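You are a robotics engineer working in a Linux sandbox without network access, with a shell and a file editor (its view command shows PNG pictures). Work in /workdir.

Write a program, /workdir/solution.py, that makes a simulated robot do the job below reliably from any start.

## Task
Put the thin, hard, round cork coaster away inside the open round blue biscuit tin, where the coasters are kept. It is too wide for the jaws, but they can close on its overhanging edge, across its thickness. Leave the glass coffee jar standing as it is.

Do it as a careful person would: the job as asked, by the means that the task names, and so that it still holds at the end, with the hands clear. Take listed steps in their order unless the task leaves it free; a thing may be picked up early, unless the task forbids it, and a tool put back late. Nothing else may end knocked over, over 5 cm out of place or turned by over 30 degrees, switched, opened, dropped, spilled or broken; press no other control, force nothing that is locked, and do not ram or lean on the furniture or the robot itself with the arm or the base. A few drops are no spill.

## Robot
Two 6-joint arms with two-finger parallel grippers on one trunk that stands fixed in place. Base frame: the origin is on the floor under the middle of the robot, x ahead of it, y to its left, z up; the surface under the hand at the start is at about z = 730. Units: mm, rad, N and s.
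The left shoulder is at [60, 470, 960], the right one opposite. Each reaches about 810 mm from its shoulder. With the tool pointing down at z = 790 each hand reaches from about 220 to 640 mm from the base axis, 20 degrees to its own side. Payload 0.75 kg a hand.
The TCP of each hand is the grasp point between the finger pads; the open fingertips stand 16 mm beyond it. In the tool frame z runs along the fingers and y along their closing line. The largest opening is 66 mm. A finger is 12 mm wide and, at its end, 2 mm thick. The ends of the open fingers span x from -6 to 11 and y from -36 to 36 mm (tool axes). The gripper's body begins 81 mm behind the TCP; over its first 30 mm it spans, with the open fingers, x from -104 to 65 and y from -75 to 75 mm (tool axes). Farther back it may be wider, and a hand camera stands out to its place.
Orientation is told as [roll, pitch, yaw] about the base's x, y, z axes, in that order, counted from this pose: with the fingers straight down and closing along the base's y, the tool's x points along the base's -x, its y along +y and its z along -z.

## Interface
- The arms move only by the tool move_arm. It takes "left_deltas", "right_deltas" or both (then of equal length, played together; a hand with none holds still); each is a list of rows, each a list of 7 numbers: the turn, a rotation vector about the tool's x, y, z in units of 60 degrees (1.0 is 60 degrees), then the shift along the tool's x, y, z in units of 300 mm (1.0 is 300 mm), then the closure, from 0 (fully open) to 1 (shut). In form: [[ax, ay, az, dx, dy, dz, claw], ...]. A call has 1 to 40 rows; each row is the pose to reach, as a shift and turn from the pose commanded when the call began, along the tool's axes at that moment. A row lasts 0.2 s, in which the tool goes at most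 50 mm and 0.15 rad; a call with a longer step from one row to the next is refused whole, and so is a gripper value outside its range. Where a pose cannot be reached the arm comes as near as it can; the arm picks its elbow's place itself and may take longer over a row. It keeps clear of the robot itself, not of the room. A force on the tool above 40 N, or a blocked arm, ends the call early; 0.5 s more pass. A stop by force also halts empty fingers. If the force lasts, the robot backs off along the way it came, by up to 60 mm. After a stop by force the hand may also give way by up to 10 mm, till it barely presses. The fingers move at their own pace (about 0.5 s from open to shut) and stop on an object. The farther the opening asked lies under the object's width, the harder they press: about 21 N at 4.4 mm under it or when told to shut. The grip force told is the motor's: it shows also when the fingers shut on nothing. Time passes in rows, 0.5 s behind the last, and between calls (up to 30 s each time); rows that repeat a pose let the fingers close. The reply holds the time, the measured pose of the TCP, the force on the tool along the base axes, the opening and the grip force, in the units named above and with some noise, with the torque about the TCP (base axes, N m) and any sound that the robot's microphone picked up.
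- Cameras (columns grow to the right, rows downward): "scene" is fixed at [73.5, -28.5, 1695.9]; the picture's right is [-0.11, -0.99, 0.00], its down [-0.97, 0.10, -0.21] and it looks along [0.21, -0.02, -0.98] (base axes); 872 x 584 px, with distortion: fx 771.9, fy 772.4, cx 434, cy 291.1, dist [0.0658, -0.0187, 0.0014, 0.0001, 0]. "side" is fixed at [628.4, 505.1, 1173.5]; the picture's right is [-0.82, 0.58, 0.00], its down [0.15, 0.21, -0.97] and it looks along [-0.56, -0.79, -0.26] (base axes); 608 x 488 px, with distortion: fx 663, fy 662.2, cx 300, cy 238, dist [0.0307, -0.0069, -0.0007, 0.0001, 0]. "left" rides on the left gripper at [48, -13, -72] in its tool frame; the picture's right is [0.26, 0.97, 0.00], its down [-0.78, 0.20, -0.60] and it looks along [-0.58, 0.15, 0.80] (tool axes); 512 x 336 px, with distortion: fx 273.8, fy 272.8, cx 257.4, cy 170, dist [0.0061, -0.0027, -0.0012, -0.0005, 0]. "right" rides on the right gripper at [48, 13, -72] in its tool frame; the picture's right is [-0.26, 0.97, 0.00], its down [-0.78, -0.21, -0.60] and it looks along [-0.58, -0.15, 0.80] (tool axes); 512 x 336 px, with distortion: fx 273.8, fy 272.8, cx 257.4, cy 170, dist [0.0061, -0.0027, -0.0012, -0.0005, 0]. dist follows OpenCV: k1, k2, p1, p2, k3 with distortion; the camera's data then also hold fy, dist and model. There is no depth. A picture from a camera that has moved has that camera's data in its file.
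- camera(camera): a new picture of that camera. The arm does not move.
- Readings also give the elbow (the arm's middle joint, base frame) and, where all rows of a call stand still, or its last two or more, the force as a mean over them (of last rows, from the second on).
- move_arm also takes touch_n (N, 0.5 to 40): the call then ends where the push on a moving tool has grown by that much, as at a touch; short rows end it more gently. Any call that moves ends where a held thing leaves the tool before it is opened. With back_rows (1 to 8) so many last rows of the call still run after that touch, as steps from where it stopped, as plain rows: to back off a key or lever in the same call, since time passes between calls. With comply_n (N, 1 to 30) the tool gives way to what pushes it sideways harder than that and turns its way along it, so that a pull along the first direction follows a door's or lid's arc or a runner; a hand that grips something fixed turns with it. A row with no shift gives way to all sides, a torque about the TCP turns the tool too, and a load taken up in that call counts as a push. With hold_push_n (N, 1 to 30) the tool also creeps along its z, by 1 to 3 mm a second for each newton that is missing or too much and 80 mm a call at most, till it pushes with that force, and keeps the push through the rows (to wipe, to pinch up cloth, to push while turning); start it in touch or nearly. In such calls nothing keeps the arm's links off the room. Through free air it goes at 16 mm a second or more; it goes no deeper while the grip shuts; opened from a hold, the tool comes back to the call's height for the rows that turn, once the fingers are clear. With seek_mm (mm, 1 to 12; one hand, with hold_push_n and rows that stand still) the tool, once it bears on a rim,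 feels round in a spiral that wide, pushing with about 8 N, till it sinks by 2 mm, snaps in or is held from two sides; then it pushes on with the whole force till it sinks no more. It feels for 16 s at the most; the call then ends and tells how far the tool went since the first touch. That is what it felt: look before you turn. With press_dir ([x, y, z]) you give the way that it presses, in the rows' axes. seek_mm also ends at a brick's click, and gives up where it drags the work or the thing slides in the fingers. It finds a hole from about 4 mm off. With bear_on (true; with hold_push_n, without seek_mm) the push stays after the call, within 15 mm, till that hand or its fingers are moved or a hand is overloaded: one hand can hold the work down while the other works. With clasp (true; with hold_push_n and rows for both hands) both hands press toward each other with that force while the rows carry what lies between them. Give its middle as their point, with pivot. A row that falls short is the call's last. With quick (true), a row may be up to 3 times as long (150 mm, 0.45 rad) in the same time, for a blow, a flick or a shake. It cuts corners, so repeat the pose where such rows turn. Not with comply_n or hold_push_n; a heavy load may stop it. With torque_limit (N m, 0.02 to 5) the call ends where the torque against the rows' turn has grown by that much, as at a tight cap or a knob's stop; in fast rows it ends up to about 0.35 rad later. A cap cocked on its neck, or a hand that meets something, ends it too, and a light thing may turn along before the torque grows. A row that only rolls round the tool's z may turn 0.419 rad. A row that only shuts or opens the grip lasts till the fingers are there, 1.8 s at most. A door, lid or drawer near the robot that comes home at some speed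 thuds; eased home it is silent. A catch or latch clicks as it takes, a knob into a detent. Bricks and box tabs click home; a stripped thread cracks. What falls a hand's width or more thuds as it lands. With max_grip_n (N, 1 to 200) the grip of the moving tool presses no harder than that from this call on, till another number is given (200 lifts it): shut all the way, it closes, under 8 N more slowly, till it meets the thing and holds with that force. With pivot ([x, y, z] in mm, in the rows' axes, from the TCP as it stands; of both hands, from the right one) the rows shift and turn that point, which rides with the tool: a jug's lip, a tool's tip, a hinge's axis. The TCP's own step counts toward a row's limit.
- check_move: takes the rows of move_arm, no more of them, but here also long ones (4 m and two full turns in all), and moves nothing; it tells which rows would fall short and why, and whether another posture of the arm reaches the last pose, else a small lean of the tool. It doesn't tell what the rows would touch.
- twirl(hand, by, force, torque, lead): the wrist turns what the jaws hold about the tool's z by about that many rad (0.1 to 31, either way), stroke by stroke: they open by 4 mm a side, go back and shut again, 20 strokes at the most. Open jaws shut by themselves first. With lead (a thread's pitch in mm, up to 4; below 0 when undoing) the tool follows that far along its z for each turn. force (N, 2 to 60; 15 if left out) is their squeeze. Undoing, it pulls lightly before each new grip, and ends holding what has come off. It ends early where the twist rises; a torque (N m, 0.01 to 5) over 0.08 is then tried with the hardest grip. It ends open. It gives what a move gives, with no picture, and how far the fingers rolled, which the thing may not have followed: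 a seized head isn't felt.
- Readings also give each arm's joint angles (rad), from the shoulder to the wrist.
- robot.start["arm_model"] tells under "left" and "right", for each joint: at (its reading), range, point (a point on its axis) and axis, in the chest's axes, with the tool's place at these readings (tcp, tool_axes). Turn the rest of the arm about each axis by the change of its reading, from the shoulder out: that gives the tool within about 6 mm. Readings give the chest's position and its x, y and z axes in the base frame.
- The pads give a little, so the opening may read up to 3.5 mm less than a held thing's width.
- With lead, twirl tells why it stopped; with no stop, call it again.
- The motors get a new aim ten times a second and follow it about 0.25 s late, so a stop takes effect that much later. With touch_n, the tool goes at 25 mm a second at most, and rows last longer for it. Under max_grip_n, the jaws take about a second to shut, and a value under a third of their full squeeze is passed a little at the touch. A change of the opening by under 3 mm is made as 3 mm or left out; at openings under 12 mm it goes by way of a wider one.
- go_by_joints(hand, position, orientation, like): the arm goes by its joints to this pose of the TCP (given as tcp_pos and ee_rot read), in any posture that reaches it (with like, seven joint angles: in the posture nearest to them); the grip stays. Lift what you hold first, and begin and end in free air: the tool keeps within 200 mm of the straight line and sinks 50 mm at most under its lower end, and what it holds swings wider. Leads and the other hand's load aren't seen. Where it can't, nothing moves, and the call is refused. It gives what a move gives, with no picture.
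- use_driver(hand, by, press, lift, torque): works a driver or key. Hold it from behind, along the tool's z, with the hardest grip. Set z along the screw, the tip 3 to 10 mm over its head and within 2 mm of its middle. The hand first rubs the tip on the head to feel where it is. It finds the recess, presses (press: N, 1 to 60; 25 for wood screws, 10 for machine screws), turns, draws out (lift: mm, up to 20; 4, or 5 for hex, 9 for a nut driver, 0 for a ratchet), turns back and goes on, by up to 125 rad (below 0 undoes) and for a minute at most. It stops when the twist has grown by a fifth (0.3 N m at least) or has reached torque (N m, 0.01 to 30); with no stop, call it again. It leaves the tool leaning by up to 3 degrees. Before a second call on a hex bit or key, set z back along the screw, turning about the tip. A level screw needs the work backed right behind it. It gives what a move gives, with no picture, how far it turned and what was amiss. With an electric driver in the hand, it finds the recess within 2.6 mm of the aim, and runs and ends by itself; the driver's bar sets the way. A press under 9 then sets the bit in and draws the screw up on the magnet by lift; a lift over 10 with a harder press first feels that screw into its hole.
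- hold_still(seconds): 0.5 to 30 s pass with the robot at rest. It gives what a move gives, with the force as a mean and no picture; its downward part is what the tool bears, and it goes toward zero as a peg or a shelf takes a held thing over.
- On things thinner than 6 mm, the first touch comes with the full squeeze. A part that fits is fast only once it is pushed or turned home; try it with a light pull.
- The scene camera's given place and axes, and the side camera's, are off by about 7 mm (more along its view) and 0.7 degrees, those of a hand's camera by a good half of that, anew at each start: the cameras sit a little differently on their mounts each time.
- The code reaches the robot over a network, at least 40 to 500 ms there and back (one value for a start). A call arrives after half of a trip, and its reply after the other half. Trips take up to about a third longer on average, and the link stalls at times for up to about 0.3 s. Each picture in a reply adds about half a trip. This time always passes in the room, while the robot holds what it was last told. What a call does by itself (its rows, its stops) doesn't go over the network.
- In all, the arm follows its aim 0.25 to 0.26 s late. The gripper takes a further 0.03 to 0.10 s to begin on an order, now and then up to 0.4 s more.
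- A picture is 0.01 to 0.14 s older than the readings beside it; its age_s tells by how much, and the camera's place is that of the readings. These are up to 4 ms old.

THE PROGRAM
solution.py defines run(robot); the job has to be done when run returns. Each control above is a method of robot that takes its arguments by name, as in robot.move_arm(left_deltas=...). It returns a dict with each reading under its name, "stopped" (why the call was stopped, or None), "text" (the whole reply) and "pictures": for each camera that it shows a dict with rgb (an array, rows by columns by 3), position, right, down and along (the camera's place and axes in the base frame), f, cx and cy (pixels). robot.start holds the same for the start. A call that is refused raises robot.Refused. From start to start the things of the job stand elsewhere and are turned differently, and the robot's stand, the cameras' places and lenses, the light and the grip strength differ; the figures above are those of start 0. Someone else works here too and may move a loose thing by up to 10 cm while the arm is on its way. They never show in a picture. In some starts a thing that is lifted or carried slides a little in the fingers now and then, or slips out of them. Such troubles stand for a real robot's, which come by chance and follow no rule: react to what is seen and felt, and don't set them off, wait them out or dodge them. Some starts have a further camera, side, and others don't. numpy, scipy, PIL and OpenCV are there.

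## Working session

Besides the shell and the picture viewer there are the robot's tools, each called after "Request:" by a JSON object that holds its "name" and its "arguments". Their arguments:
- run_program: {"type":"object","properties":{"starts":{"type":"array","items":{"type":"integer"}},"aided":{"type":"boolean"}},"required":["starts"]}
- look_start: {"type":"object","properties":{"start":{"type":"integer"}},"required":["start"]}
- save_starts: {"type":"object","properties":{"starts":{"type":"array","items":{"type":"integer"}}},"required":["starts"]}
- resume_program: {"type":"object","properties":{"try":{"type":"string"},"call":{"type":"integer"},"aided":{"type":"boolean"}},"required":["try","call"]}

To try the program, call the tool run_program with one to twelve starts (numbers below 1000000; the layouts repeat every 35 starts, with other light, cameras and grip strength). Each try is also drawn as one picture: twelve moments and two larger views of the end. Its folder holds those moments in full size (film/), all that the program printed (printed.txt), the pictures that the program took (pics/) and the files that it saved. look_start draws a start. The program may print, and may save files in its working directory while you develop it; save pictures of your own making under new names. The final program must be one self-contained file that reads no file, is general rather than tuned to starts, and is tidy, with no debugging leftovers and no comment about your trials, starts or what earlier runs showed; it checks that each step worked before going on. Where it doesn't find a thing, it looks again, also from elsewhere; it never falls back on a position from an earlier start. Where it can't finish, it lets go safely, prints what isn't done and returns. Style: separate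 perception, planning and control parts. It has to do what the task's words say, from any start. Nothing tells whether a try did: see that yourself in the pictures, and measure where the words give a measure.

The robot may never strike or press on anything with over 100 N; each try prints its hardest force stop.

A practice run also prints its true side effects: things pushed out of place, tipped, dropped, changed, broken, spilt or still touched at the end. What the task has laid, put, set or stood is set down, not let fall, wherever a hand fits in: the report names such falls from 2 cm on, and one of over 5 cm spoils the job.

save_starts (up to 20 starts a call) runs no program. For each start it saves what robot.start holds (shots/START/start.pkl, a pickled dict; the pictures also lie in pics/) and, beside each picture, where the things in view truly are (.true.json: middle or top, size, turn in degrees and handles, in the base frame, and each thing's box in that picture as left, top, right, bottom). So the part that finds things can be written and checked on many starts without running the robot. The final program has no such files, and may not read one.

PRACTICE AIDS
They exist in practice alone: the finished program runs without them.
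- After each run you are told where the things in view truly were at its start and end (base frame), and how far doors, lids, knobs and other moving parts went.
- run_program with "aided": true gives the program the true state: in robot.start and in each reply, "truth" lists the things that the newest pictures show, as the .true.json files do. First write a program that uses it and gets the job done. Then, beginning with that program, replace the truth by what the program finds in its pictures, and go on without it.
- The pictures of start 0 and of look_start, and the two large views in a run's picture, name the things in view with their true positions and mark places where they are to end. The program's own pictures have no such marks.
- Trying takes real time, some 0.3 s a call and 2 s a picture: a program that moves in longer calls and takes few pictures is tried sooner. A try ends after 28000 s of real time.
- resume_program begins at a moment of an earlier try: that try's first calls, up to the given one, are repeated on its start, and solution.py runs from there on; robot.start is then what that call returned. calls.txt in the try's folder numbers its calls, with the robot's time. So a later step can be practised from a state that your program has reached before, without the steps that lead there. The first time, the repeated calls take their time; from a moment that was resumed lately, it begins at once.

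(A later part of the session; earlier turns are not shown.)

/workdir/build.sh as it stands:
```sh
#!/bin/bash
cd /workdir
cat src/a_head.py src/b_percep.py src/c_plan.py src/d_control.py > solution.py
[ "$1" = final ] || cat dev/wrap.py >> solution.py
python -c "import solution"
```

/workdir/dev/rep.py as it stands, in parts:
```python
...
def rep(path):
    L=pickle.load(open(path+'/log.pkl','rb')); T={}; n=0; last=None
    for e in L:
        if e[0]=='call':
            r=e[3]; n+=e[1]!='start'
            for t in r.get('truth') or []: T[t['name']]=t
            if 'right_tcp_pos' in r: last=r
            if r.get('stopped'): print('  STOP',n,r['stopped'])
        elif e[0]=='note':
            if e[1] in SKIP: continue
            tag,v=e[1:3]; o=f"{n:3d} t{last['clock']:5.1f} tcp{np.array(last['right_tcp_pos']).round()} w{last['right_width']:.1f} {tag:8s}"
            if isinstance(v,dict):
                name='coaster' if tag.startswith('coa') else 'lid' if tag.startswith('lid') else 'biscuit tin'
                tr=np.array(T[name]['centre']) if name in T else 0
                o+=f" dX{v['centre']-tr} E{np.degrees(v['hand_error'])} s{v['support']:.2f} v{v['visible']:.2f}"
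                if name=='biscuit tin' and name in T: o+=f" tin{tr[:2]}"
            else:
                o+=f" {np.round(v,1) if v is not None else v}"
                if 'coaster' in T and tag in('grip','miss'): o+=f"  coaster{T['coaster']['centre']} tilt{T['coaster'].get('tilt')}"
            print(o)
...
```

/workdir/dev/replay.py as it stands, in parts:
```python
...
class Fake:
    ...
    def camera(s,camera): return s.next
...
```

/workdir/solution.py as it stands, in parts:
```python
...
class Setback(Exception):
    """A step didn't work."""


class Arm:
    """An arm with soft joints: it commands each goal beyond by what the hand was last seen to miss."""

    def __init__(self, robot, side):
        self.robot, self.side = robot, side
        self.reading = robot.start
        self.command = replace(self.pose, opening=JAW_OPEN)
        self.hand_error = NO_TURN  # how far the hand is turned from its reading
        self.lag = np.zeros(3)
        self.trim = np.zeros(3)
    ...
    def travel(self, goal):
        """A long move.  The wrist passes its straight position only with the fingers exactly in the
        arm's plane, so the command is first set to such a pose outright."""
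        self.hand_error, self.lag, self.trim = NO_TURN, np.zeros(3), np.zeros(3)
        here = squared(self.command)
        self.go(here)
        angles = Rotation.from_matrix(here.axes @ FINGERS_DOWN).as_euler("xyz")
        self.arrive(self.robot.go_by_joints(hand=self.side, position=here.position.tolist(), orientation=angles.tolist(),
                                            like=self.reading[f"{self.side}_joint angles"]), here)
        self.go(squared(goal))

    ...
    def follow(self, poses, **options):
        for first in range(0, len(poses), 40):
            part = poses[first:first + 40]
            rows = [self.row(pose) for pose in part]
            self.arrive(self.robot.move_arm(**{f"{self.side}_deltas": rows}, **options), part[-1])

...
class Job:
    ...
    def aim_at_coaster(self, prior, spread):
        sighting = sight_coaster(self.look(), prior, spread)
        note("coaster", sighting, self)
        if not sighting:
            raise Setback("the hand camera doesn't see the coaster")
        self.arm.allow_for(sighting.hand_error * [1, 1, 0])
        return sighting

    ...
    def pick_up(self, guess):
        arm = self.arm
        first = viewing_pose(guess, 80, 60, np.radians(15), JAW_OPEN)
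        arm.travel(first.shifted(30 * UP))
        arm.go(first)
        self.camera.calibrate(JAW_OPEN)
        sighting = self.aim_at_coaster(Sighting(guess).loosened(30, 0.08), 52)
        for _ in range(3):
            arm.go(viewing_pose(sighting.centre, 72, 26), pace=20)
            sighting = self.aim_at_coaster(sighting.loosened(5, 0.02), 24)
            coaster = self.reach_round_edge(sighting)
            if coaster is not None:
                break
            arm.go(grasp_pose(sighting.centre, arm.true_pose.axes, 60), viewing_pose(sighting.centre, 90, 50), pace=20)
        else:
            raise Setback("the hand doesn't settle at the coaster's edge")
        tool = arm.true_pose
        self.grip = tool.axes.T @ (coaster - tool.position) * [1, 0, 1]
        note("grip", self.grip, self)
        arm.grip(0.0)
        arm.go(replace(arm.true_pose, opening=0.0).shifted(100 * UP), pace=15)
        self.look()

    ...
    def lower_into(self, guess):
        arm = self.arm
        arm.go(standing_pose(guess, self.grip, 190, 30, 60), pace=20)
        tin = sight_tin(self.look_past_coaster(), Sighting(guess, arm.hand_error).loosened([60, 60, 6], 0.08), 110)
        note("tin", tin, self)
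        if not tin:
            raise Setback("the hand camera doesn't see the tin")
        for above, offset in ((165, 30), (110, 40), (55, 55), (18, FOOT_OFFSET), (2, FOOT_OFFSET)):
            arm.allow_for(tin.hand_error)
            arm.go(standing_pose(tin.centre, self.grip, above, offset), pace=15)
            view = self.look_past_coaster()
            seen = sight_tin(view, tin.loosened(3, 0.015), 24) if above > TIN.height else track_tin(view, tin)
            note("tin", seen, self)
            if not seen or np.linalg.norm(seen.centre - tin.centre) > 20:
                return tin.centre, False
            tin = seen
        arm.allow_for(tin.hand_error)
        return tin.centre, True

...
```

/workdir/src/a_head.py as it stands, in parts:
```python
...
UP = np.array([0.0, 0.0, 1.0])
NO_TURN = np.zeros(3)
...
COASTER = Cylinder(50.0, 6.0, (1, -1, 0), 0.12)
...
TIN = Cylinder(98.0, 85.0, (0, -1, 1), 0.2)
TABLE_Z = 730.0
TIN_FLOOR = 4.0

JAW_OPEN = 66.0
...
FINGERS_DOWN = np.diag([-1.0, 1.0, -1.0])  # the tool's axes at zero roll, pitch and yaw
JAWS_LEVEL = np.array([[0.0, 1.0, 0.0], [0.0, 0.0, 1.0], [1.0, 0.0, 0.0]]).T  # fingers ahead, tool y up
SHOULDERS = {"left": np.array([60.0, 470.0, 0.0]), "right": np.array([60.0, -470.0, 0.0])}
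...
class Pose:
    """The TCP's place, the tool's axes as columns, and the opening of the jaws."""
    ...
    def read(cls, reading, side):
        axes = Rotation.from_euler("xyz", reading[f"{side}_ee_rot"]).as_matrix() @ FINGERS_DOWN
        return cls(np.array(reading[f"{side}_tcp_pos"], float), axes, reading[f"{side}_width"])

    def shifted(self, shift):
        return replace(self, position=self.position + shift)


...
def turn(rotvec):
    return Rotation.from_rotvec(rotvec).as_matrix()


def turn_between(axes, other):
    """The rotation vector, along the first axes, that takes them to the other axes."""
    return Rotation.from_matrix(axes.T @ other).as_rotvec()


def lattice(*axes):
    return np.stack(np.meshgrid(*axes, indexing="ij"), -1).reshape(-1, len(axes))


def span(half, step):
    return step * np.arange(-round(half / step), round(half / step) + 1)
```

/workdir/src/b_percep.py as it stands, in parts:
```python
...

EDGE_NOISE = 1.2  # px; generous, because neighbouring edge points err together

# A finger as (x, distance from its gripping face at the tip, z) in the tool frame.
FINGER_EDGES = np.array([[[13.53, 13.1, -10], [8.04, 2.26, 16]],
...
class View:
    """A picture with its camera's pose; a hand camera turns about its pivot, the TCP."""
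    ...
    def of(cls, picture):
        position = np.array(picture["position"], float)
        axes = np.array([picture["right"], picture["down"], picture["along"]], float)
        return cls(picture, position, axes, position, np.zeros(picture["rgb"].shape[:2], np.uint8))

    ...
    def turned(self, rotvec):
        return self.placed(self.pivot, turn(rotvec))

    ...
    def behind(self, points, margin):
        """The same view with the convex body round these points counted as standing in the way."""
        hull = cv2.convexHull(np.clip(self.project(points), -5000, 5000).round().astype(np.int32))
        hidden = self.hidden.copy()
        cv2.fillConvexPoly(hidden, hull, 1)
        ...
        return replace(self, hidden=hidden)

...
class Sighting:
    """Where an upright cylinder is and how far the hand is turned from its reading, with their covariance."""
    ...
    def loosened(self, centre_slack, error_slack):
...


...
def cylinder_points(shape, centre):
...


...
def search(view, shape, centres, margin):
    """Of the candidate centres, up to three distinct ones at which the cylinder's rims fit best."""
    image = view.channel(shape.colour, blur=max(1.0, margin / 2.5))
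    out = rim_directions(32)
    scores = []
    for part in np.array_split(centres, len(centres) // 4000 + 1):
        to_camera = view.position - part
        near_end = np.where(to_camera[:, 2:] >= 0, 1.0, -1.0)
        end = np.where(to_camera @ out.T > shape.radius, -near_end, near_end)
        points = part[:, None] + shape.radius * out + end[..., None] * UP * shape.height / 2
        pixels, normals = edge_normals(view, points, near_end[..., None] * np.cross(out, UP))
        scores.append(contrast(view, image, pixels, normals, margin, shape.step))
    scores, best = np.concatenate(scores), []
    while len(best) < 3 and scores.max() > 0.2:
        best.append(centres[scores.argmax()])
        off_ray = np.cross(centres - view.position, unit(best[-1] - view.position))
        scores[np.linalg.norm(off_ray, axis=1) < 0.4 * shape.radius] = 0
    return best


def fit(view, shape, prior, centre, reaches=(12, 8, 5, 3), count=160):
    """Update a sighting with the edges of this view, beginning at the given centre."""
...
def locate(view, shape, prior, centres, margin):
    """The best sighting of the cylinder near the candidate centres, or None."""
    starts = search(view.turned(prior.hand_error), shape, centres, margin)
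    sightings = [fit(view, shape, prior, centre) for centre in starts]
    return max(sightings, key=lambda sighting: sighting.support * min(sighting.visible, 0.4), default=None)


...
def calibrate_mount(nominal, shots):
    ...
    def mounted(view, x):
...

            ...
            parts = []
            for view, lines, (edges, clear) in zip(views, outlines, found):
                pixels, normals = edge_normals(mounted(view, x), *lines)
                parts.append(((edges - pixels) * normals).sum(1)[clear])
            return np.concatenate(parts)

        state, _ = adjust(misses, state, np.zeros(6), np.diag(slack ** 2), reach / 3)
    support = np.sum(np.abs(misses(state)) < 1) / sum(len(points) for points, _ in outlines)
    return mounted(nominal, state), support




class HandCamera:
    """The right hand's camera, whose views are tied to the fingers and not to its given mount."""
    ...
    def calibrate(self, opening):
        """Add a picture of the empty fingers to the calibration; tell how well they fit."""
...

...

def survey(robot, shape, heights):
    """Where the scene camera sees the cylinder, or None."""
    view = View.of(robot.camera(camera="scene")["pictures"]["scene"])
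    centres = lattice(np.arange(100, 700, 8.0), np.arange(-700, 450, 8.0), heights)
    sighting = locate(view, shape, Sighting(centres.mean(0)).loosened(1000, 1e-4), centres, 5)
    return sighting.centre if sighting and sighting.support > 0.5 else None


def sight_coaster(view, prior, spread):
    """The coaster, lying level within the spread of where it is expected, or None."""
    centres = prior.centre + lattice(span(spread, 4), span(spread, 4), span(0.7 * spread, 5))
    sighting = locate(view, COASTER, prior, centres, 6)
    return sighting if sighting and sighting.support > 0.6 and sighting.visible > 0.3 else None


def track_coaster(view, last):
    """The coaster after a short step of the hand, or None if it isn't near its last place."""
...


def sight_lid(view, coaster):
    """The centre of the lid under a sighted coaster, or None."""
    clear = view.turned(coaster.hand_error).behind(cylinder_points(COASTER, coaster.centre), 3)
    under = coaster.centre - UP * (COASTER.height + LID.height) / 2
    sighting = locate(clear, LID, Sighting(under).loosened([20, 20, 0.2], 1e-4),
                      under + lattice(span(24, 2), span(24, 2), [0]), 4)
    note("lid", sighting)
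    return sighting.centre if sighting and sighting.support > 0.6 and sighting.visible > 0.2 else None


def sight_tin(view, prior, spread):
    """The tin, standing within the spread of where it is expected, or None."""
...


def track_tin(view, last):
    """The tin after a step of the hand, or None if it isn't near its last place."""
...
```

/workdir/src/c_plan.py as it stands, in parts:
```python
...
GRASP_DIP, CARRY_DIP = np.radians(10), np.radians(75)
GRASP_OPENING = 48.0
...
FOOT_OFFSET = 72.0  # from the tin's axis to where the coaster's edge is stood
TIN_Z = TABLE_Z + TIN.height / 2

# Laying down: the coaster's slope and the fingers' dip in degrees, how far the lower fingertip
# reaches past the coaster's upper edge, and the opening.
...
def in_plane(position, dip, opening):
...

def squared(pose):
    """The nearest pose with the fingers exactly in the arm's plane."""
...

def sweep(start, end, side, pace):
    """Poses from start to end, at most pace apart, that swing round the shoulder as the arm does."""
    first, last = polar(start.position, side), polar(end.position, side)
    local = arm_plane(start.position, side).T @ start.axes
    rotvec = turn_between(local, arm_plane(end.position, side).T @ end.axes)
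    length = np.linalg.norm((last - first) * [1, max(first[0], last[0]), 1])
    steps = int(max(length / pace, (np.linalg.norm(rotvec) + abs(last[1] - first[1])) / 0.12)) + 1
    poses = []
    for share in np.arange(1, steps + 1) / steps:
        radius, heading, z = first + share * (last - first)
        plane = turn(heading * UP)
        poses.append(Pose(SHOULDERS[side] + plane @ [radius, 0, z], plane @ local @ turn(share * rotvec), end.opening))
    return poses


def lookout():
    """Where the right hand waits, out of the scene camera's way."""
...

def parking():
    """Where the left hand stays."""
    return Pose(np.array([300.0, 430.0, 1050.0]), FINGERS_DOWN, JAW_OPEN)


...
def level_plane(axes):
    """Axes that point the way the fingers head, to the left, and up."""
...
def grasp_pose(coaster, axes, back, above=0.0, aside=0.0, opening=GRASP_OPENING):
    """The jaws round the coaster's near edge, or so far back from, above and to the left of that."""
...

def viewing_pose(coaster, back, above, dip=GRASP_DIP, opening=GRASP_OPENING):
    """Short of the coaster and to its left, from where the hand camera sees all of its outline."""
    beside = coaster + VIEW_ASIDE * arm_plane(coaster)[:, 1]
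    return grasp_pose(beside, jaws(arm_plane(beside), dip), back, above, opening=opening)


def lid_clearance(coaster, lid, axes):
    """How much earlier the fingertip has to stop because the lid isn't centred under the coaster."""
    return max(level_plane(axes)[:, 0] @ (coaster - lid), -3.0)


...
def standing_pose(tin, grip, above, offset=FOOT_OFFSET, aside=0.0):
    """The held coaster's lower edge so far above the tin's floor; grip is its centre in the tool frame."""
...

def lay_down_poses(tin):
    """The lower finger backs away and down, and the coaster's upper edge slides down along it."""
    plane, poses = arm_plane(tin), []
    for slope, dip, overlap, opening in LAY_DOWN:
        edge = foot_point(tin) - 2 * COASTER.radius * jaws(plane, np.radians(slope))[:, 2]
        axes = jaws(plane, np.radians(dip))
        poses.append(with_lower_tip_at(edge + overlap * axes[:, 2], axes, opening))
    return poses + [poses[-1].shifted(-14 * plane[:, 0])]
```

View /workdir/viz/a.png

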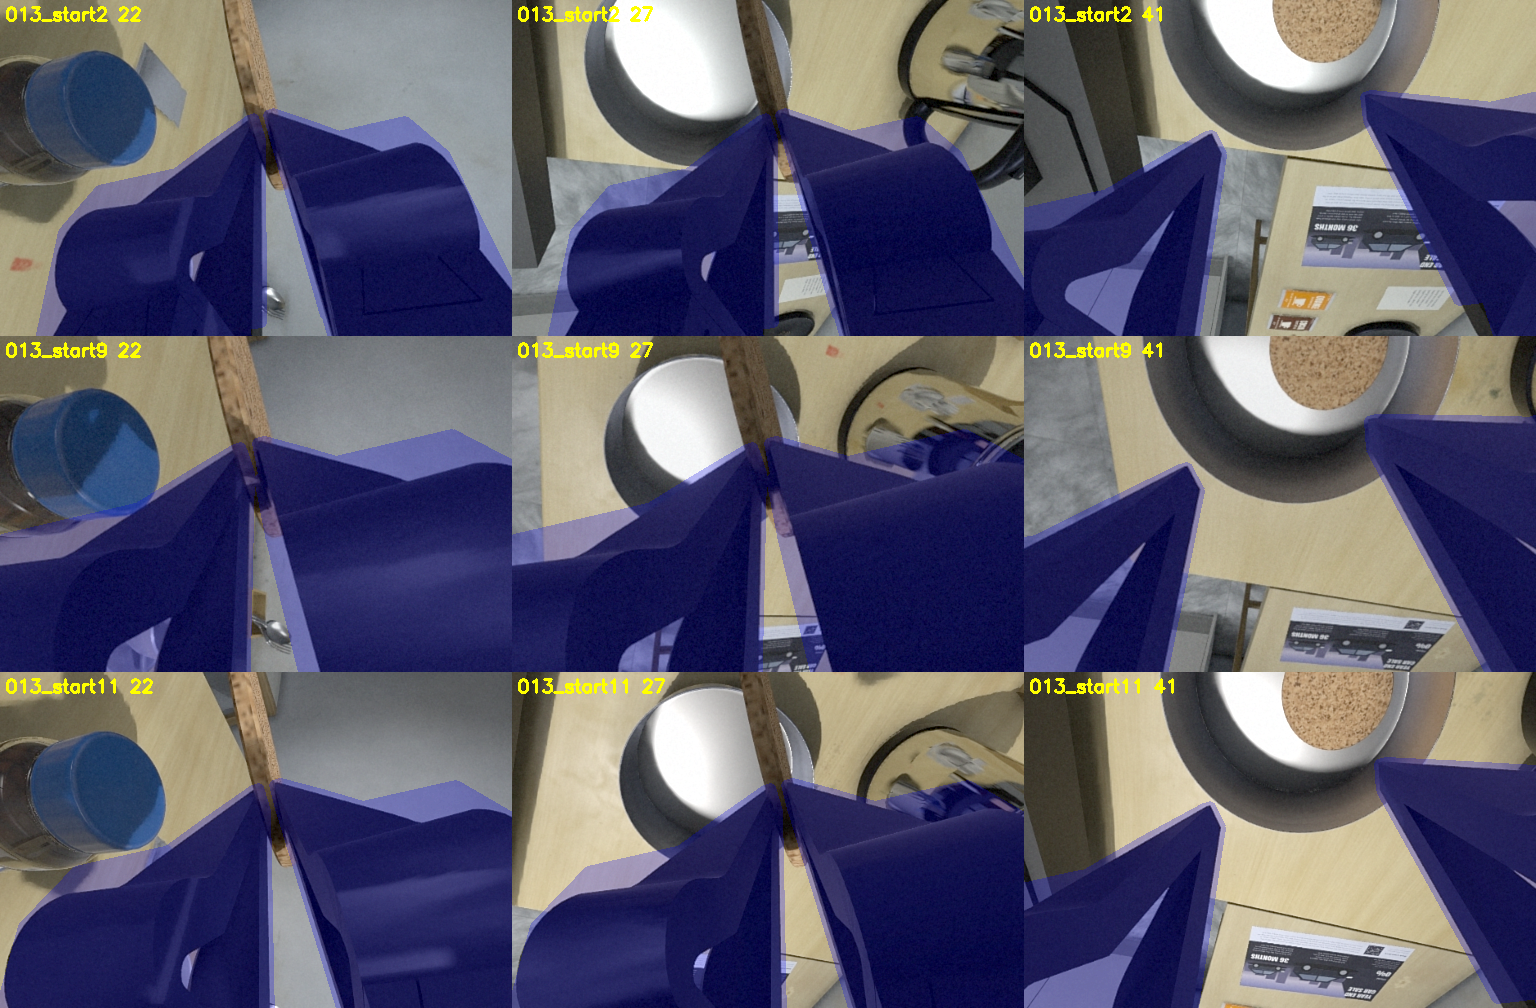

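```bash
cd /workdir && cp -r src src_v1 && python - <<'EOF'
import re
p='src/b_percep.py'; s=open(p).read()

s=s.replace('''    """Of the candidate centres, up to three distinct ones at which the cylinder's rims fit best."""''',
            '''    """Of the candidate centres, a few distinct ones at which the cylinder's rims fit best."""''')
s=s.replace("while len(best) < 3 and scores.max() > 0.2:", "while len(best) < 4 and scores.max() > 0.2:")

s=s.replace('''    """The best sighting of the cylinder near the candidate centres, or None."""
    starts = search(view.turned(prior.hand_error), shape, centres, margin)
    sightings = [fit(view, shape, prior, centre) for centre in starts]
    return max(sightings, key=lambda sighting: sighting.support * min(sighting.visible, 0.4), default=None)
''','''    """The best sighting of the cylinder near the candidate centres, or None.  A round thing of
    another size fits only at another height, by which it is told apart."""
    starts = search(view.turned(prior.hand_error), shape, centres, margin)
    sightings = [fit(view, shape, prior, centre) for centre in starts]
    sightings = [sighting for sighting in sightings if np.abs(centres[:, 2] - sighting.centre[2]).min() < HEIGHT_SLACK]
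    return max(sightings, key=lambda sighting: sighting.support * min(sighting.visible, 0.4), default=None)
''')
s=s.replace('''EDGE_NOISE = 1.2  # px; generous, because neighbouring edge points err together
''','''EDGE_NOISE = 1.2  # px; generous, because neighbouring edge points err together
HEIGHT_SLACK = 60.0  # how far a camera's errors may take a thing from its true height
''')
s=s.replace('''    return mounted(nominal, state), support




class''','''    return mounted(nominal, state), support


class''')
i=s.index("def survey("); j=s.index("def sight_coaster(")
s=s[:i]+'''def survey(view):
    """Roughly where a view of the whole table shows the coaster and the tin; None for one not seen."""
    def spot(shape, heights):
        centres = lattice(np.arange(100, 760, 8.0), np.arange(-700, 450, 8.0), heights)
        sighting = locate(view, shape, Sighting(centres.mean(0)).loosened(1000, 1e-4), centres, 5)
        return sighting.centre if sighting and sighting.support > 0.5 and sighting.visible > 0.4 else None

    coaster, tin = spot(COASTER, TABLE_Z + np.arange(5, 220, 42.0)), spot(TIN, [TIN_Z])
    height_error = 0 if tin is None else tin[2] - TIN_Z
    return [None if centre is None else centre - height_error * UP for centre in (coaster, tin)]


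'''+s[j:]
s=s.replace('''    note("lid", sighting)
''','')
s+='''

def behind_held_coaster(view, tool, grip):
    """The view with the coaster in the fingers counted as standing in the way."""
    disc = cylinder_points(COASTER, JAWS_LEVEL @ grip) @ JAWS_LEVEL
    return view.behind(tool.position + disc @ tool.axes.T, 10)


def lies_in(coaster, tin):
    """Whether a coaster with this centre is inside the tin."""
    return np.linalg.norm((coaster - tin)[:2]) < TIN.radius and coaster[2] < tin[2] + TIN.height / 2


def sees_coaster_in_tin(view, guess):
    """Whether a view from above shows the coaster lying flat on the tin's floor."""
    tin = sight_tin(view, guess, 40)
    if not tin:
        return False
    floor = tin.centre + (TIN_FLOOR + (COASTER.height - TIN.height) / 2) * UP
    coaster = locate(view.turned(tin.hand_error), COASTER, Sighting(floor).loosened([50, 50, 5], 1e-4),
                     floor + lattice(span(52, 4), span(52, 4), [0]), 5)
    return bool(coaster) and coaster.support > 0.6 and coaster.visible > 0.3 and lies_in(coaster.centre, tin.centre)
'''
open(p,'w').write(s)

p='src/a_head.py'; s=open(p).read()
s=s.replace('''TIN_FLOOR = 4.0
''','''TIN_Z = TABLE_Z + TIN.height / 2
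TIN_FLOOR = 4.0
''')
open(p,'w').write(s)

p='src/c_plan.py'; s=open(p).read()
s=s.replace('''TIN_Z = TABLE_Z + TIN.height / 2
''','''TRAVEL_Z = TABLE_Z + 290
''')
s=s.replace('''def sweep(start, end, side, pace):
    """Poses from start to end, at most pace apart, that swing round the shoulder as the arm does."""''','''def sweep(start, end, side, max_shift, max_turn):
    """Evenly spaced poses from start to end that swing round the shoulder as the arm does."""''')
s=s.replace("steps = int(max(length / pace, (np.linalg.norm(rotvec) + abs(last[1] - first[1])) / 0.12)) + 1",
            "steps = int(max(length / max_shift, (np.linalg.norm(rotvec) + abs(last[1] - first[1])) / max_turn)) + 1")
s=s.replace('''def parking():''','''def overviews():
    """Poses from which the hand camera, between them, sees the whole table."""
    return [in_plane(SHOULDERS["right"] + turn(np.radians(heading) * UP) @ [radius, 0, 1110], CARRY_DIP, JAW_OPEN)
            for radius, heading in ((360, 15), (440, 45), (560, 70))]


def parking():''')
s=s.replace('''def lid_clearance(''','''def backed_off(pose, distance):
    """The pose drawn back on the level, against the way the fingers head."""
    return pose.shifted(-distance * level_plane(pose.axes)[:, 0])


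def raised(pose):
    return pose.shifted(max(TRAVEL_Z - pose.position[2], 0) * UP)


def lid_clearance(''')
s=s.replace('''def lay_down_poses(''','''def pose_over_tin(tin, grip):
    """Where the hand camera sees all of the tin."""
    return standing_pose(tin, grip, 195, 30, 60)


def lay_down_poses(''')
open(p,'w').write(s)
EOF
cat > src/d_control.py <<'EOF'


# ------------------------------------------------------------------------------------- control

ATTEMPTS = 4
HELD_WIDTHS = (2.0, 8.0)


class Setback(Exception):
    """A step didn't work."""


class Arm:
    """An arm with soft joints: it commands each goal beyond by what the hand was last seen to miss."""

    def __init__(self, robot, side):
        self.robot, self.side = robot, side
        self.reading = robot.start
        self.command = replace(self.pose, opening=JAW_OPEN)
        self.hand_error = NO_TURN  # how far the hand is turned from its reading
        self.lag = np.zeros(3)
        self.trim = NO_TURN

    @property
    def pose(self):
        return Pose.read(self.reading, self.side)

    @property
    def true_pose(self):
        return Pose(self.pose.position, turn(self.hand_error) @ self.pose.axes, self.command.opening)

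    @property
    def holding(self):
        return self.command.opening == 0 and HELD_WIDTHS[0] < self.pose.opening < HELD_WIDTHS[1]

    def allow_for(self, hand_error):
        self.hand_error = hand_error
        self.lag = self.command.position - self.pose.position
        self.trim = turn_between(self.true_pose.axes, self.command.axes)

    def travel(self, goal):
        """A long move that keeps the grip.  It goes by the joints, in hops, because the wrist may have
        to pass its straight position."""
        self.hand_error, self.lag, self.trim = NO_TURN, np.zeros(3), NO_TURN
        for hop in sweep(self.command, replace(goal, opening=self.command.opening), self.side, 250, 0.6):
            hop = squared(hop)
            angles = Rotation.from_matrix(hop.axes @ FINGERS_DOWN).as_euler("xyz")
            posture = list(self.reading[f"{self.side}_joint angles"])
            posture[4], posture[6] = 0.0, np.pi / 2
            try:
                self.arrive(self.robot.go_by_joints(hand=self.side, position=hop.position.tolist(),
                                                    orientation=angles.tolist(), like=posture), hop)
            except self.robot.Refused:
                self.go(hop)

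    def go(self, *goals, pace=35.0):
        """Go through the goals by rows that are at most pace apart."""
        poses = [self.command]
        for goal in goals:
            aim = Pose(goal.position + self.lag, goal.axes @ turn(self.trim), goal.opening)
            poses += sweep(poses[-1], aim, self.side, pace, 0.12)
        self.follow(poses[1:] + poses[-1:])

    def grip(self, opening):
        self.follow([replace(self.command, opening=opening)] * 2)

    def follow(self, poses):
        for first in range(0, len(poses), 40):
            part = poses[first:first + 40]
            try:
                reading = self.robot.move_arm(**{f"{self.side}_deltas": [self.row(pose) for pose in part]})
            except self.robot.Refused as refusal:
                raise Setback(f"a move was refused: {refusal}") from refusal
            self.arrive(reading, part[-1])

    def row(self, pose):
        rotvec = turn_between(self.command.axes, pose.axes)
        shift = self.command.axes.T @ (pose.position - self.command.position)
        return [*(rotvec / (np.pi / 3)).tolist(), *(shift / 300).tolist(), float(1 - pose.opening / JAW_OPEN)]

    def arrive(self, reading, command):
        self.reading, self.command = reading, command
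        if reading["stopped"] or np.linalg.norm(self.pose.position - command.position) > 70:
            self.command = replace(self.pose, opening=command.opening)
            self.allow_for(self.hand_error)
            raise Setback(f"the arm didn't get there: {reading['stopped'] or 'out of reach'}")


class Job:
    def __init__(self, robot):
        self.robot = robot
        self.arm = Arm(robot, "right")
        self.camera = HandCamera(robot)
        self.grip = None  # the held coaster's centre in the tool frame
        self.taken_at = None  # the hand's pose when it closed on the coaster

    def run(self):
        Arm(self.robot, "left").go(parking())
        self.arm.go(lookout())
        self.camera.calibrate(JAW_OPEN)
        for attempts_left in range(ATTEMPTS, -1, -1):
            coaster, tin = self.find_things()
            if lies_in(coaster, tin):
                return
            if coaster[2] < TIN_Z:
                raise Setback("the coaster lies flat on the table, with no edge to take it by")
            if not attempts_left:
                raise Setback("the coaster is still outside the tin")
            try:
                self.pick_up(coaster)
                if self.put_away(tin):
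                    self.arm.travel(lookout())
                    return
            except Setback as setback:
                print(f"Trying again, as {setback}.")
            self.arm.travel(lookout())
            self.arm.grip(JAW_OPEN)

    def look(self):
        view = self.camera.look(self.arm.pose.opening)
        return behind_held_coaster(view, self.arm.pose, self.grip) if self.arm.holding else view

    def views_of_table(self):
        """The scene camera's view, and then both cameras' views with the arm in other places."""
        yield scene_view(self.robot)
        for pose in overviews():
            self.arm.travel(pose)
            yield self.look()
            yield scene_view(self.robot)

    def find_things(self):
        """Roughly where the coaster and the tin are; a coaster in the hand isn't looked for."""
        coaster = tin = None
        for view in self.views_of_table():
            coaster, tin = (old if old is not None else new for old, new in zip((coaster, tin), survey(view)))
            if tin is not None and (coaster is not None or self.arm.holding):
                return coaster, tin
        raise Setback(f"no camera finds the {'tin' if tin is None else 'coaster'}")

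    def check_grip(self):
        if not self.arm.holding:
            raise Setback("the coaster isn't in the fingers")

    def pick_up(self, guess):
        arm = self.arm
        first = viewing_pose(guess, 80, 60, np.radians(15), JAW_OPEN)
        arm.travel(first.shifted(30 * UP))
        try:
            arm.go(first)
            self.camera.calibrate(JAW_OPEN)
            coaster = self.approach(self.aim_at_coaster(Sighting(guess).loosened(30, 0.08), 52))
            self.taken_at = arm.true_pose
            self.grip = self.taken_at.axes.T @ (coaster - self.taken_at.position) * [1, 0, 1]
            arm.grip(0.0)
            self.check_grip()
            arm.go(arm.true_pose.shifted(100 * UP), pace=15)
            self.check_grip()
        except Setback:
            self.leave_jar()
            raise

    def aim_at_coaster(self, prior, spread):
        sighting = sight_coaster(self.look(), prior, spread) or sight_coaster(self.look(), prior, 2 * spread)
        if not sighting:
            raise Setback("the hand camera doesn't see the coaster")
        self.arm.allow_for(sighting.hand_error * [1, 1, 0])
        return sighting

    def approach(self, sighting):
        """Bring the open jaws round the coaster's edge, and tell where its centre is."""
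        for _ in range(ATTEMPTS):
            self.arm.go(viewing_pose(sighting.centre, 72, 26), pace=20)
            sighting = self.aim_at_coaster(sighting.loosened(5, 0.02), 24)
            coaster = self.reach_round_edge(sighting)
            if coaster is not None:
                return coaster
            self.arm.go(backed_off(self.arm.true_pose, 60), viewing_pose(sighting.centre, 100, 50), pace=20)
            sighting = self.aim_at_coaster(sighting.loosened(30, 0.02), 52)
        raise Setback("the hand doesn't settle at the coaster's edge")

    def reach_round_edge(self, coaster):
        """Step up to the coaster.  All steps go forward, so that the joints' friction acts alike in
        them; a step that misses isn't corrected on the spot, and None is returned."""
        arm, early = self.arm, 0.0
        arm.go(viewing_pose(coaster.centre, 46, 6), pace=10)
        for back, slack in ((None, None), (20, (6, 14, 5)), (0, (4, 9, 6))):
            if back is not None:
                arm.go(grasp_pose(coaster.centre, arm.true_pose.axes, back + early), pace=10)
            view = self.look()
            coaster = track_coaster(view, coaster)
            if not coaster:
                return None
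            arm.allow_for(coaster.hand_error)
            tool = arm.true_pose
            if back is not None and np.any(np.abs(grasp_miss(coaster.centre, tool, back + early)) > slack):
                return None
            lid = sight_lid(view, coaster)
            if lid is not None:
                early = lid_clearance(coaster.centre, lid, tool.axes)
        return coaster.centre

    def leave_jar(self):
        self.arm.grip(GRASP_OPENING)
        clear = backed_off(self.arm.true_pose, 60)
        self.arm.go(clear, raised(clear), pace=15)

    def put_away(self, guess):
        """Lay the held coaster in the tin, and tell whether it is then seen there."""
        for _ in range(ATTEMPTS):
            try:
                if guess is None:
                    self.arm.travel(lookout())
                    guess = self.find_things()[1]
                return self.lay_down(self.lower_into(guess))
            except Setback as setback:
                self.arm.go(raised(self.arm.true_pose), pace=15)
                self.check_grip()
                print(f"Looking for the tin again, as {setback}.")
                guess = None
        self.put_back()
        raise Setback("the coaster couldn't be lowered into the tin")

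    def lower_into(self, guess):
        """Stand the held coaster on the tin's floor, and give the last sighting of the tin."""
        arm = self.arm
        over = pose_over_tin(guess, self.grip)
        arm.travel(over.shifted(15 * UP))
        arm.go(over, pace=20)
        tin = sight_tin(self.look(), Sighting(guess).loosened([60, 60, 6], 0.08), 110)
        if not tin:
            raise Setback("the hand camera doesn't see the tin")
        for above, offset in DESCENT:
            self.check_grip()
            arm.allow_for(tin.hand_error)
            arm.go(standing_pose(tin.centre, self.grip, above, offset), pace=15)
            view = self.look()
            seen = sight_tin(view, tin.loosened(3, 0.015), 24) if above > TIN.height else track_tin(view, tin)
            if not seen or np.linalg.norm(seen.centre - tin.centre) > 20:
                raise Setback("the tin isn't where it was")
            tin = seen
        self.check_grip()
        arm.allow_for(tin.hand_error)
        return tin

    def lay_down(self, tin):
        arm = self.arm
        arm.go(*lay_down_poses(tin.centre), pace=10)
        arm.go(raised(arm.true_pose), replace(pose_over_tin(tin.centre, self.grip), opening=JAW_OPEN))
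        return sees_coaster_in_tin(self.look(), tin.loosened(10, 0.03))

    def put_back(self):
        """Lay the held coaster on the jar again."""
        arm = self.arm
        place = replace(backed_off(self.taken_at, 5), opening=0.0)
        arm.travel(place.shifted(110 * UP))
        for above in (60, 30, 12, 2):
            arm.go(place.shifted(above * UP), pace=10)
            arm.allow_for(NO_TURN)
        self.leave_jar()


def run(robot):
    try:
        Job(robot).run()
        print("The coaster is in the tin.")
    except Setback as setback:
        print(f"Not done: the coaster isn't put away, as {setback}.")
EOF
python - <<'EOF'
p='/workdir/src/c_plan.py'; s=open(p).read()
s=s.replace('''# Laying down:''','''# Lowering into the tin: how far the coaster's lower edge is above the floor and from the axis.
DESCENT = ((165, 30), (110, 40), (55, 55), (18, FOOT_OFFSET), (2, FOOT_OFFSET))

# Laying down:''')
s=s.replace('''def viewing_pose(''','''def grasp_miss(coaster, tool, back):
    """How far ahead, to the left and up the tool would have to go to be so far short of the grasp."""
    return level_plane(tool.axes).T @ (grasp_pose(coaster, tool.axes, back).position - tool.position)


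def viewing_pose(''')
open(p,'w').write(s)
p='/workdir/src/b_percep.py'; s=open(p).read()
s=s.replace('''def survey(view):''','''def scene_view(robot):
    return View.of(robot.camera(camera="scene")["pictures"]["scene"])


def survey(view):''')
open(p,'w').write(s)
EOF
cat > dev/wrap.py <<'EOF'


import pickle
LOG = []
JOB = []


def note(tag, value):
    LOG.append(("note", tag, value.__dict__ if isinstance(value, Sighting) else value))
    if JOB:
        job = JOB[0]
        LOG.append(("state", job.arm.command.__dict__, job.camera.mount.position, job.camera.mount.axes, job.grip))


def spy_on(name, tag):
    inner = globals()[name]

    def outer(*a, **k):
        value = inner(*a, **k)
        note(tag, value)
        return value
    globals()[name] = outer


for _n, _t in (("sight_coaster", "coaster"), ("track_coaster", "coaster"), ("sight_tin", "tin"), ("track_tin", "tin"),
               ("grasp_miss", "miss"), ("lid_clearance", "early"), ("survey", "survey"), ("sees_coaster_in_tin", "inside")):
    spy_on(_n, _t)
_init = Job.__init__


def _spy_init(self, robot):
    _init(self, robot)
    JOB.append(self)


Job.__init__ = _spy_init


class Spy:
    def __init__(self, robot):
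        self._robot, self.start, self.Refused = robot, robot.start, robot.Refused
        LOG.append(("call", "start", {}, robot.start))

    def __getattr__(self, name):
        def call(**kw):
            try:
                reply = getattr(self._robot, name)(**kw)
            except self.Refused as e:
                LOG.append(("call", name, kw, {"stopped": f"REFUSED {e}"}))
                raise
            LOG.append(("call", name, kw, reply))
            return reply
        return call


_run = run


def run(robot):
    try:
        _run(Spy(robot))
    finally:
        pickle.dump(LOG, open("log.pkl", "wb"))
EOF
python - <<'EOF'
p='/workdir/dev/rep.py'; s=open(p).read()
s=s.replace('''            else:
                o+=f" {np.round''','''            elif tag=='survey':
                o+=' '.join(f" {None if c is None else (c-np.array(T[nm]['centre']) if nm in T else c).round()}" for c,nm in zip(v,('coaster','biscuit tin')))
            else:
                o+=f" {np.round''').replace("np.round(v,1) if v is not None else v","np.round(v,1) if v is not None and tag!='inside' else v")
open(p,'w').write(s)
EOF
./build.sh
```

```text
(no output)
```

Request:
{"name": "run_program", "arguments": {"starts": [1,5,16,17], "aided": true}}

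```text
start 1: the program ran to its end; ended at 53 s after 42 calls; force stops 0; side effects: none; picture: runs/016_start1/film.png
truly, at the start (base frame, mm): coaster middle [270.0, 130.0, 899.0], turned -90.0 degrees; biscuit tin middle [273.0, -87.0, 772.0], turned 152.0 degrees; lid middle [270.0, 130.0, 883.0], turned -90.0 degrees; coffee jar middle [270.0, 130.0, 811.0], turned -90.0 degrees
truly, at the end (base frame, mm): coaster middle [295.0, -66.0, 737.0], turned -98.0 degrees; biscuit tin middle [273.0, -87.0, 772.0], turned 152.0 degrees; lid middle [270.0, 130.0, 883.0], turned -90.0 degrees; coffee jar middle [270.0, 130.0, 811.0], turned -90.0 degrees; car leaflet middle [559.0, -702.0, 729.0], its own corners [[696.0, -583.0, 729.0], [401.0, -612.0, 729.0], [422.0, -821.0, 729.0], [717.0, -792.0, 730.0]], 100% lying open
truly, parts that move: kettle lid turns from 0 (shut) to 82 (open) degrees: -0 at the start, -0 to -0 on the way, -0 at the end
The coaster is in the tin.

start 5: the program ran to its end; ended at 60 s after 43 calls; force stops 0; side effects: none; picture: runs/016_start5/film.png
truly, at the start (base frame, mm): coaster middle [400.0, 94.0, 899.0], turned -90.0 degrees; biscuit tin middle [332.0, -305.0, 772.0], turned 107.0 degrees; lid middle [400.0, 94.0, 883.0], turned -90.0 degrees; coffee jar middle [400.0, 94.0, 811.0], turned -90.0 degrees; kettle switch middle [726.0, -282.0, 929.0], turned to -0.0 degrees (shut 0.0, open 14.0); cup middle [614.0, -3.0, 767.0], turned -86.0 degrees; kettle lid middle [740.0, -191.0, 924.0], turned to -0.0 degrees (shut 0.0, open 82.0)
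truly, at the end (base frame, mm): coaster middle [354.0, -290.0, 737.0], turned -125.0 degrees; biscuit tin middle [332.0, -305.0, 772.0], turned 107.0 degrees; lid middle [400.0, 94.0, 883.0], turned -90.0 degrees; coffee jar middle [400.0, 94.0, 811.0], turned -90.0 degrees; car leaflet middle [609.0, -652.0, 729.0], its own corners [[746.0, -533.0, 729.0], [451.0, -562.0, 729.0], [472.0, -771.0, 729.0], [767.0, -742.0, 730.0]], 100% lying open
truly, parts that move: kettle switch turns from 0 (shut) to 14 (open) degrees: -0 at the start, -0 to -0 on the way, -0 at the end; kettle lid turns from 0 (shut) to 82 (open) degrees: -0 at the start, -0 to -0 on the way, -0 at the end
The coaster is in the tin.

start 16: the program ran to its end; ended at 51 s after 42 calls; force stops 0; side effects: none; picture: runs/016_start16/film.png
truly, at the start (base frame, mm): coaster middle [350.0, 11.0, 899.0], turned -90.0 degrees; biscuit tin middle [378.0, -338.0, 772.0], turned 55.0 degrees; lid middle [350.0, 11.0, 883.0], turned -90.0 degrees; coffee jar middle [350.0, 11.0, 811.0], turned -90.0 degrees; kettle switch middle [676.0, -365.0, 929.0], turned to -0.0 degrees (shut 0.0, open 14.0); cup middle [564.0, -86.0, 767.0], turned -86.0 degrees; kettle lid middle [690.0, -274.0, 924.0], turned to -0.0 degrees (shut 0.0, open 82.0); saucer middle [563.0, -69.0, 741.0], turned -90.0 degrees; silver sachet middle [537.0, 198.0, 733.0]; electric kettle middle [685.0, -309.0, 831.0], turned -99.0 degrees
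truly, at the end (base frame, mm): coaster middle [405.0, -324.0, 737.0], turned -131.0 degrees; biscuit tin middle [378.0, -338.0, 772.0], turned 54.0 degrees; kettle switch middle [676.0, -365.0, 929.0], turned to -0.0 degrees (shut 0.0, open 14.0); car leaflet middle [559.0, -702.0, 729.0], its own corners [[696.0, -583.0, 729.0], [401.0, -612.0, 729.0], [422.0, -821.0, 729.0], [717.0, -792.0, 730.0]], 100% lying open
truly, parts that move: kettle switch turns from 0 (shut) to 14 (open) degrees: -0 at the start, -0 to -0 on the way, -0 at the end; kettle lid turns from 0 (shut) to 82 (open) degrees: -0 at the start, -0 to -0 on the way, -0 at the end
The coaster is in the tin.

start 17: the program ran to its end; ended at 52 s after 43 calls; force stops 0; side effects: none; picture: runs/016_start17/film.png
truly, at the start (base frame, mm): coaster middle [282.0, 130.0, 899.0], turned -90.0 degrees; biscuit tin middle [292.0, -277.0, 772.0], turned 84.0 degrees; lid middle [282.0, 130.0, 883.0], turned -90.0 degrees; coffee jar middle [282.0, 130.0, 811.0], turned -90.0 degrees; kettle switch middle [608.0, -246.0, 929.0], turned to -0.0 degrees (shut 0.0, open 14.0); kettle lid middle [622.0, -155.0, 924.0], turned to -0.0 degrees (shut 0.0, open 82.0); cup middle [496.0, 33.0, 767.0], turned -86.0 degrees; saucer middle [495.0, 50.0, 741.0], turned -90.0 degrees; electric kettle middle [617.0, -190.0, 831.0], turned -99.0 degrees
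truly, at the end (base frame, mm): coaster middle [317.0, -262.0, 737.0], turned -118.0 degrees; biscuit tin middle [292.0, -277.0, 772.0], turned 84.0 degrees; lid middle [282.0, 130.0, 883.0], turned -90.0 degrees; coffee jar middle [282.0, 130.0, 811.0], turned -90.0 degrees; kettle switch middle [608.0, -246.0, 929.0], turned to -0.0 degrees (shut 0.0, open 14.0)
truly, parts that move: kettle switch turns from 0 (shut) to 14 (open) degrees: -0 at the start, -0 to -0 on the way, -0 at the end; kettle lid turns from 0 (shut) to 82 (open) degrees: -0 at the start, -0 to -0 on the way, -0 at the end
The coaster is in the tin.
```

```bash
cd /workdir && SKIP=lid,coaster,early python dev/rep.py runs/016_start* | cut -c1-150
```

```text
== runs/016_start1
  4 t  6.1 tcp[ 329. -559. 1059.] w66.1 survey   [-9. -3. -9.]  [-4. -7.  0.]
 18 t 21.4 tcp[248.  67. 899.] w48.1 miss     [-1.2 -5.4 -0.7]  coaster[270.0, 130.0, 899.0] tilt0
 20 t 22.9 tcp[259.  84. 898.] w48.1 miss     [-0.2 -0.7 -0.4]  coaster[270.0, 130.0, 899.0] tilt0
 26 t 31.5 tcp[ 221.  -59. 1018.] w4.9 tin      dX[23.8  2.9 -3.8] E[ 5.3 -1.5  2.5] s0.80 v0.52 tin[273. -87.]
 28 t 33.9 tcp[299. -81. 999.] w4.9 tin      dX[17.6 -0.2 -6.3] E[ 6.6 -2.3 -1.2] s0.82 v0.45 tin[273. -87.]
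 30 t 36.0 tcp[303. -74. 940.] w4.9 tin      dX[15.3 -5.2 -8.2] E[ 6.3 -2.  -1.1] s0.91 v0.36 tin[273. -87.]
 32 t 38.1 tcp[308. -68. 880.] w4.9 tin      dX[11.8 -7.5 -8.3] E[ 6.1 -1.6 -0.9] s0.93 v0.19 tin[273. -87.]
 34 t 39.8 tcp[309. -58. 840.] w4.9 tin      dX[11.7 -8.7 -8.2] E[ 6.1 -1.6 -0.6] s0.86 v0.14 tin[273. -87.]
 36 t 41.0 tcp[313. -51. 830.] w4.9 tin      dX[11.  -9.4 -7.9] E[ 6.1 -1.3 -0.8] s0.86 v0.14 tin[273. -87.]
 39 t 48.6 tcp[ 240.  -59. 1006.] w65.9 tin      dX[12.7  0.4 -7.7] E[ 6.5  0.4 -1.6] s0.84 v0.89 tin[273. -87.]
 39 t 48.6 tcp[ 240.  -59. 1006.] w65.9 inside   True
== runs/016_start16
  4 t  8.2 tcp[ 331. -558. 1052.] w65.9 survey   [-15.  -1. -12.]  [-11.  -9.   0.]
 18 t 22.4 tcp[308. -40. 906.] w48.0 miss     [-0.2 -4.7 -2.4]  coaster[350.0, 11.0, 899.0] tilt0
 20 t 23.8 tcp[323. -26. 903.] w48.0 miss     [-1.4  1.2 -0.3]  coaster[350.0, 11.0, 899.0] tilt0
 27 t 32.8 tcp[ 353. -290. 1022.] w4.8 tin      dX[ 5.9 -4.8 -3.3] E[ 2.1 -1.3  1.9] s0.98 v0.57 tin[ 378. -338.]
 29 t 34.9 tcp[ 390. -346. 1002.] w4.8 tin      dX[ 6.1 -3.4 -3.2] E[ 1.7 -1.5  2.2] s0.99 v0.43 tin[ 378. -338.]
 31 t 36.8 tcp[ 402. -340.  938.] w4.8 tin      dX[ 5.9 -2.7 -2.9] E[ 1.6 -1.9  2.4] s1.00 v0.36 tin[ 378. -338.]
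 33 t 38.5 tcp[ 415. -333.  884.] w4.8 tin      dX[ 3.4 -2.3 -3. ] E[ 1.5 -1.5  2.5] s1.00 v0.17 tin[ 378. -338.]
 35 t 40.1 tcp[ 425. -328.  846.] w4.8 tin      dX[ 1.4  0.1 -2.9] E[ 2.1 -1.3  2.4] s1.00 v0.12 tin[ 378. -338.]
 37 t 41.2 tcp[ 428. -322.  833.] w4.8 tin      dX[ 1.2  1.1 -2.9] E[ 2.3 -1.3  2.4] s1.00 v0.12 tin[ 378. -338.]
 40 t 48.3 tcp[ 365. -279. 1018.] w65.9 tin      dX[ 1.5  4.8 -7.9] E[4.7 0.5 3. ] s0.92 v0.91 tin[ 378. -338.]
 40 t 48.3 tcp[ 365. -279. 1018.] w65.9 inside   True
== runs/016_start17
  4 t  8.0 tcp[ 332. -560. 1057.] w66.0 survey   [ -9.  -4. -11.]  [-5. -9.  0.]
 18 t 21.7 tcp[247.  70. 916.] w48.0 miss     [-2.2 -2.9 -1.9]  coaster[282.0, 130.0, 899.0] tilt0
 20 t 23.1 tcp[255.  88. 916.] w48.0 miss     [-0.5 -1.3 -1. ]  coaster[282.0, 130.0, 899.0] tilt0
 27 t 32.1 tcp[ 254. -236. 1025.] w4.8 tin      dX[ 9.7  0.7 -0. ] E[0.7 0.  1.5] s0.96 v0.59 tin[ 292. -277.]
 29 t 34.1 tcp[ 306. -274. 1002.] w4.8 tin      dX[ 8.1 -0.1 -0.8] E[ 0.8 -0.2  0.6] s0.82 v0.45 tin[ 292. -277.]
 31 t 36.0 tcp[ 315. -269.  942.] w4.8 tin      dX[ 2.5 -0.   0.3] E[0.4 0.7 0.2] s0.77 v0.38 tin[ 292. -277.]
 33 t 37.8 tcp[ 320. -258.  889.] w4.8 tin      dX[ 1.8 -1.2  0.2] E[-0.2  0.9  0. ] s0.97 v0.20 tin[ 292. -277.]
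 35 t 39.3 tcp[ 332. -248.  850.] w4.8 tin      dX[0.5 2.1 0.2] E[0.4 0.5 0.8] s1.00 v0.17 tin[ 292. -277.]
 37 t 40.4 tcp[ 332. -246.  836.] w4.8 tin      dX[0.  2.6 0. ] E[0.4 0.5 0.9] s1.00 v0.16 tin[ 292. -277.]
 40 t 47.5 tcp[ 259. -224. 1020.] w66.0 tin      dX[-2.7 10.4 -5.5] E[ 3.4  2.8 -0. ] s0.81 v0.89 tin[ 292. -277.]
 40 t 47.5 tcp[ 259. -224. 1020.] w66.0 inside   True
== runs/016_start5
  4 t  8.2 tcp[ 332. -559. 1057.] w65.9 survey   [5. 8. 8.]  [-1.  8.  0.]
 18 t 25.0 tcp[376.  28. 917.] w48.0 miss     [-1.2 -1.3 -1.9]  coaster[400.0, 94.0, 899.0] tilt0
 20 t 26.8 tcp[388.  44. 914.] w48.0 miss     [-0.9  1.8  1.6]  coaster[400.0, 94.0, 899.0] tilt0
 27 t 36.9 tcp[ 307. -245. 1020.] w4.7 tin      dX[ 3.9  9.  -2.2] E[ 1.6 -0.1  3.3] s0.99 v0.44 tin[ 332. -305.]
 29 t 39.3 tcp[ 342. -296.  998.] w4.7 tin      dX[ 0.8  7.1 -1. ] E[ 2.1 -1.   2.4] s1.00 v0.36 tin[ 332. -305.]
 31 t 41.4 tcp[ 350. -295.  946.] w4.7 tin      dX[ 2.4  6.1 -0.8] E[ 2.6 -1.5  2.4] s1.00 v0.29 tin[ 332. -305.]
 33 t 43.7 tcp[ 365. -287.  884.] w4.7 tin      dX[ 1.4  0.5 -0.8] E[ 1.6 -0.8  1.9] s1.00 v0.12 tin[ 332. -305.]
 35 t 45.6 tcp[ 378. -283.  849.] w4.7 tin      dX[ 1.4 -2.2 -0.7] E[ 1.4 -0.9  1.5] s1.00 v0.11 tin[ 332. -305.]
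 37 t 47.4 tcp[ 377. -285.  834.] w4.7 tin      dX[ 1.2 -2.  -0.6] E[ 1.5 -0.8  1.5] s1.00 v0.10 tin[ 332. -305.]
 40 t 55.1 tcp[ 313. -254. 1019.] w65.5 tin      dX[ 4.5  3.9 -1. ] E[ 0.6 -1.3  1.3] s1.00 v0.68 tin[ 332. -305.]
 40 t 55.1 tcp[ 313. -254. 1019.] w65.5 inside   True
```

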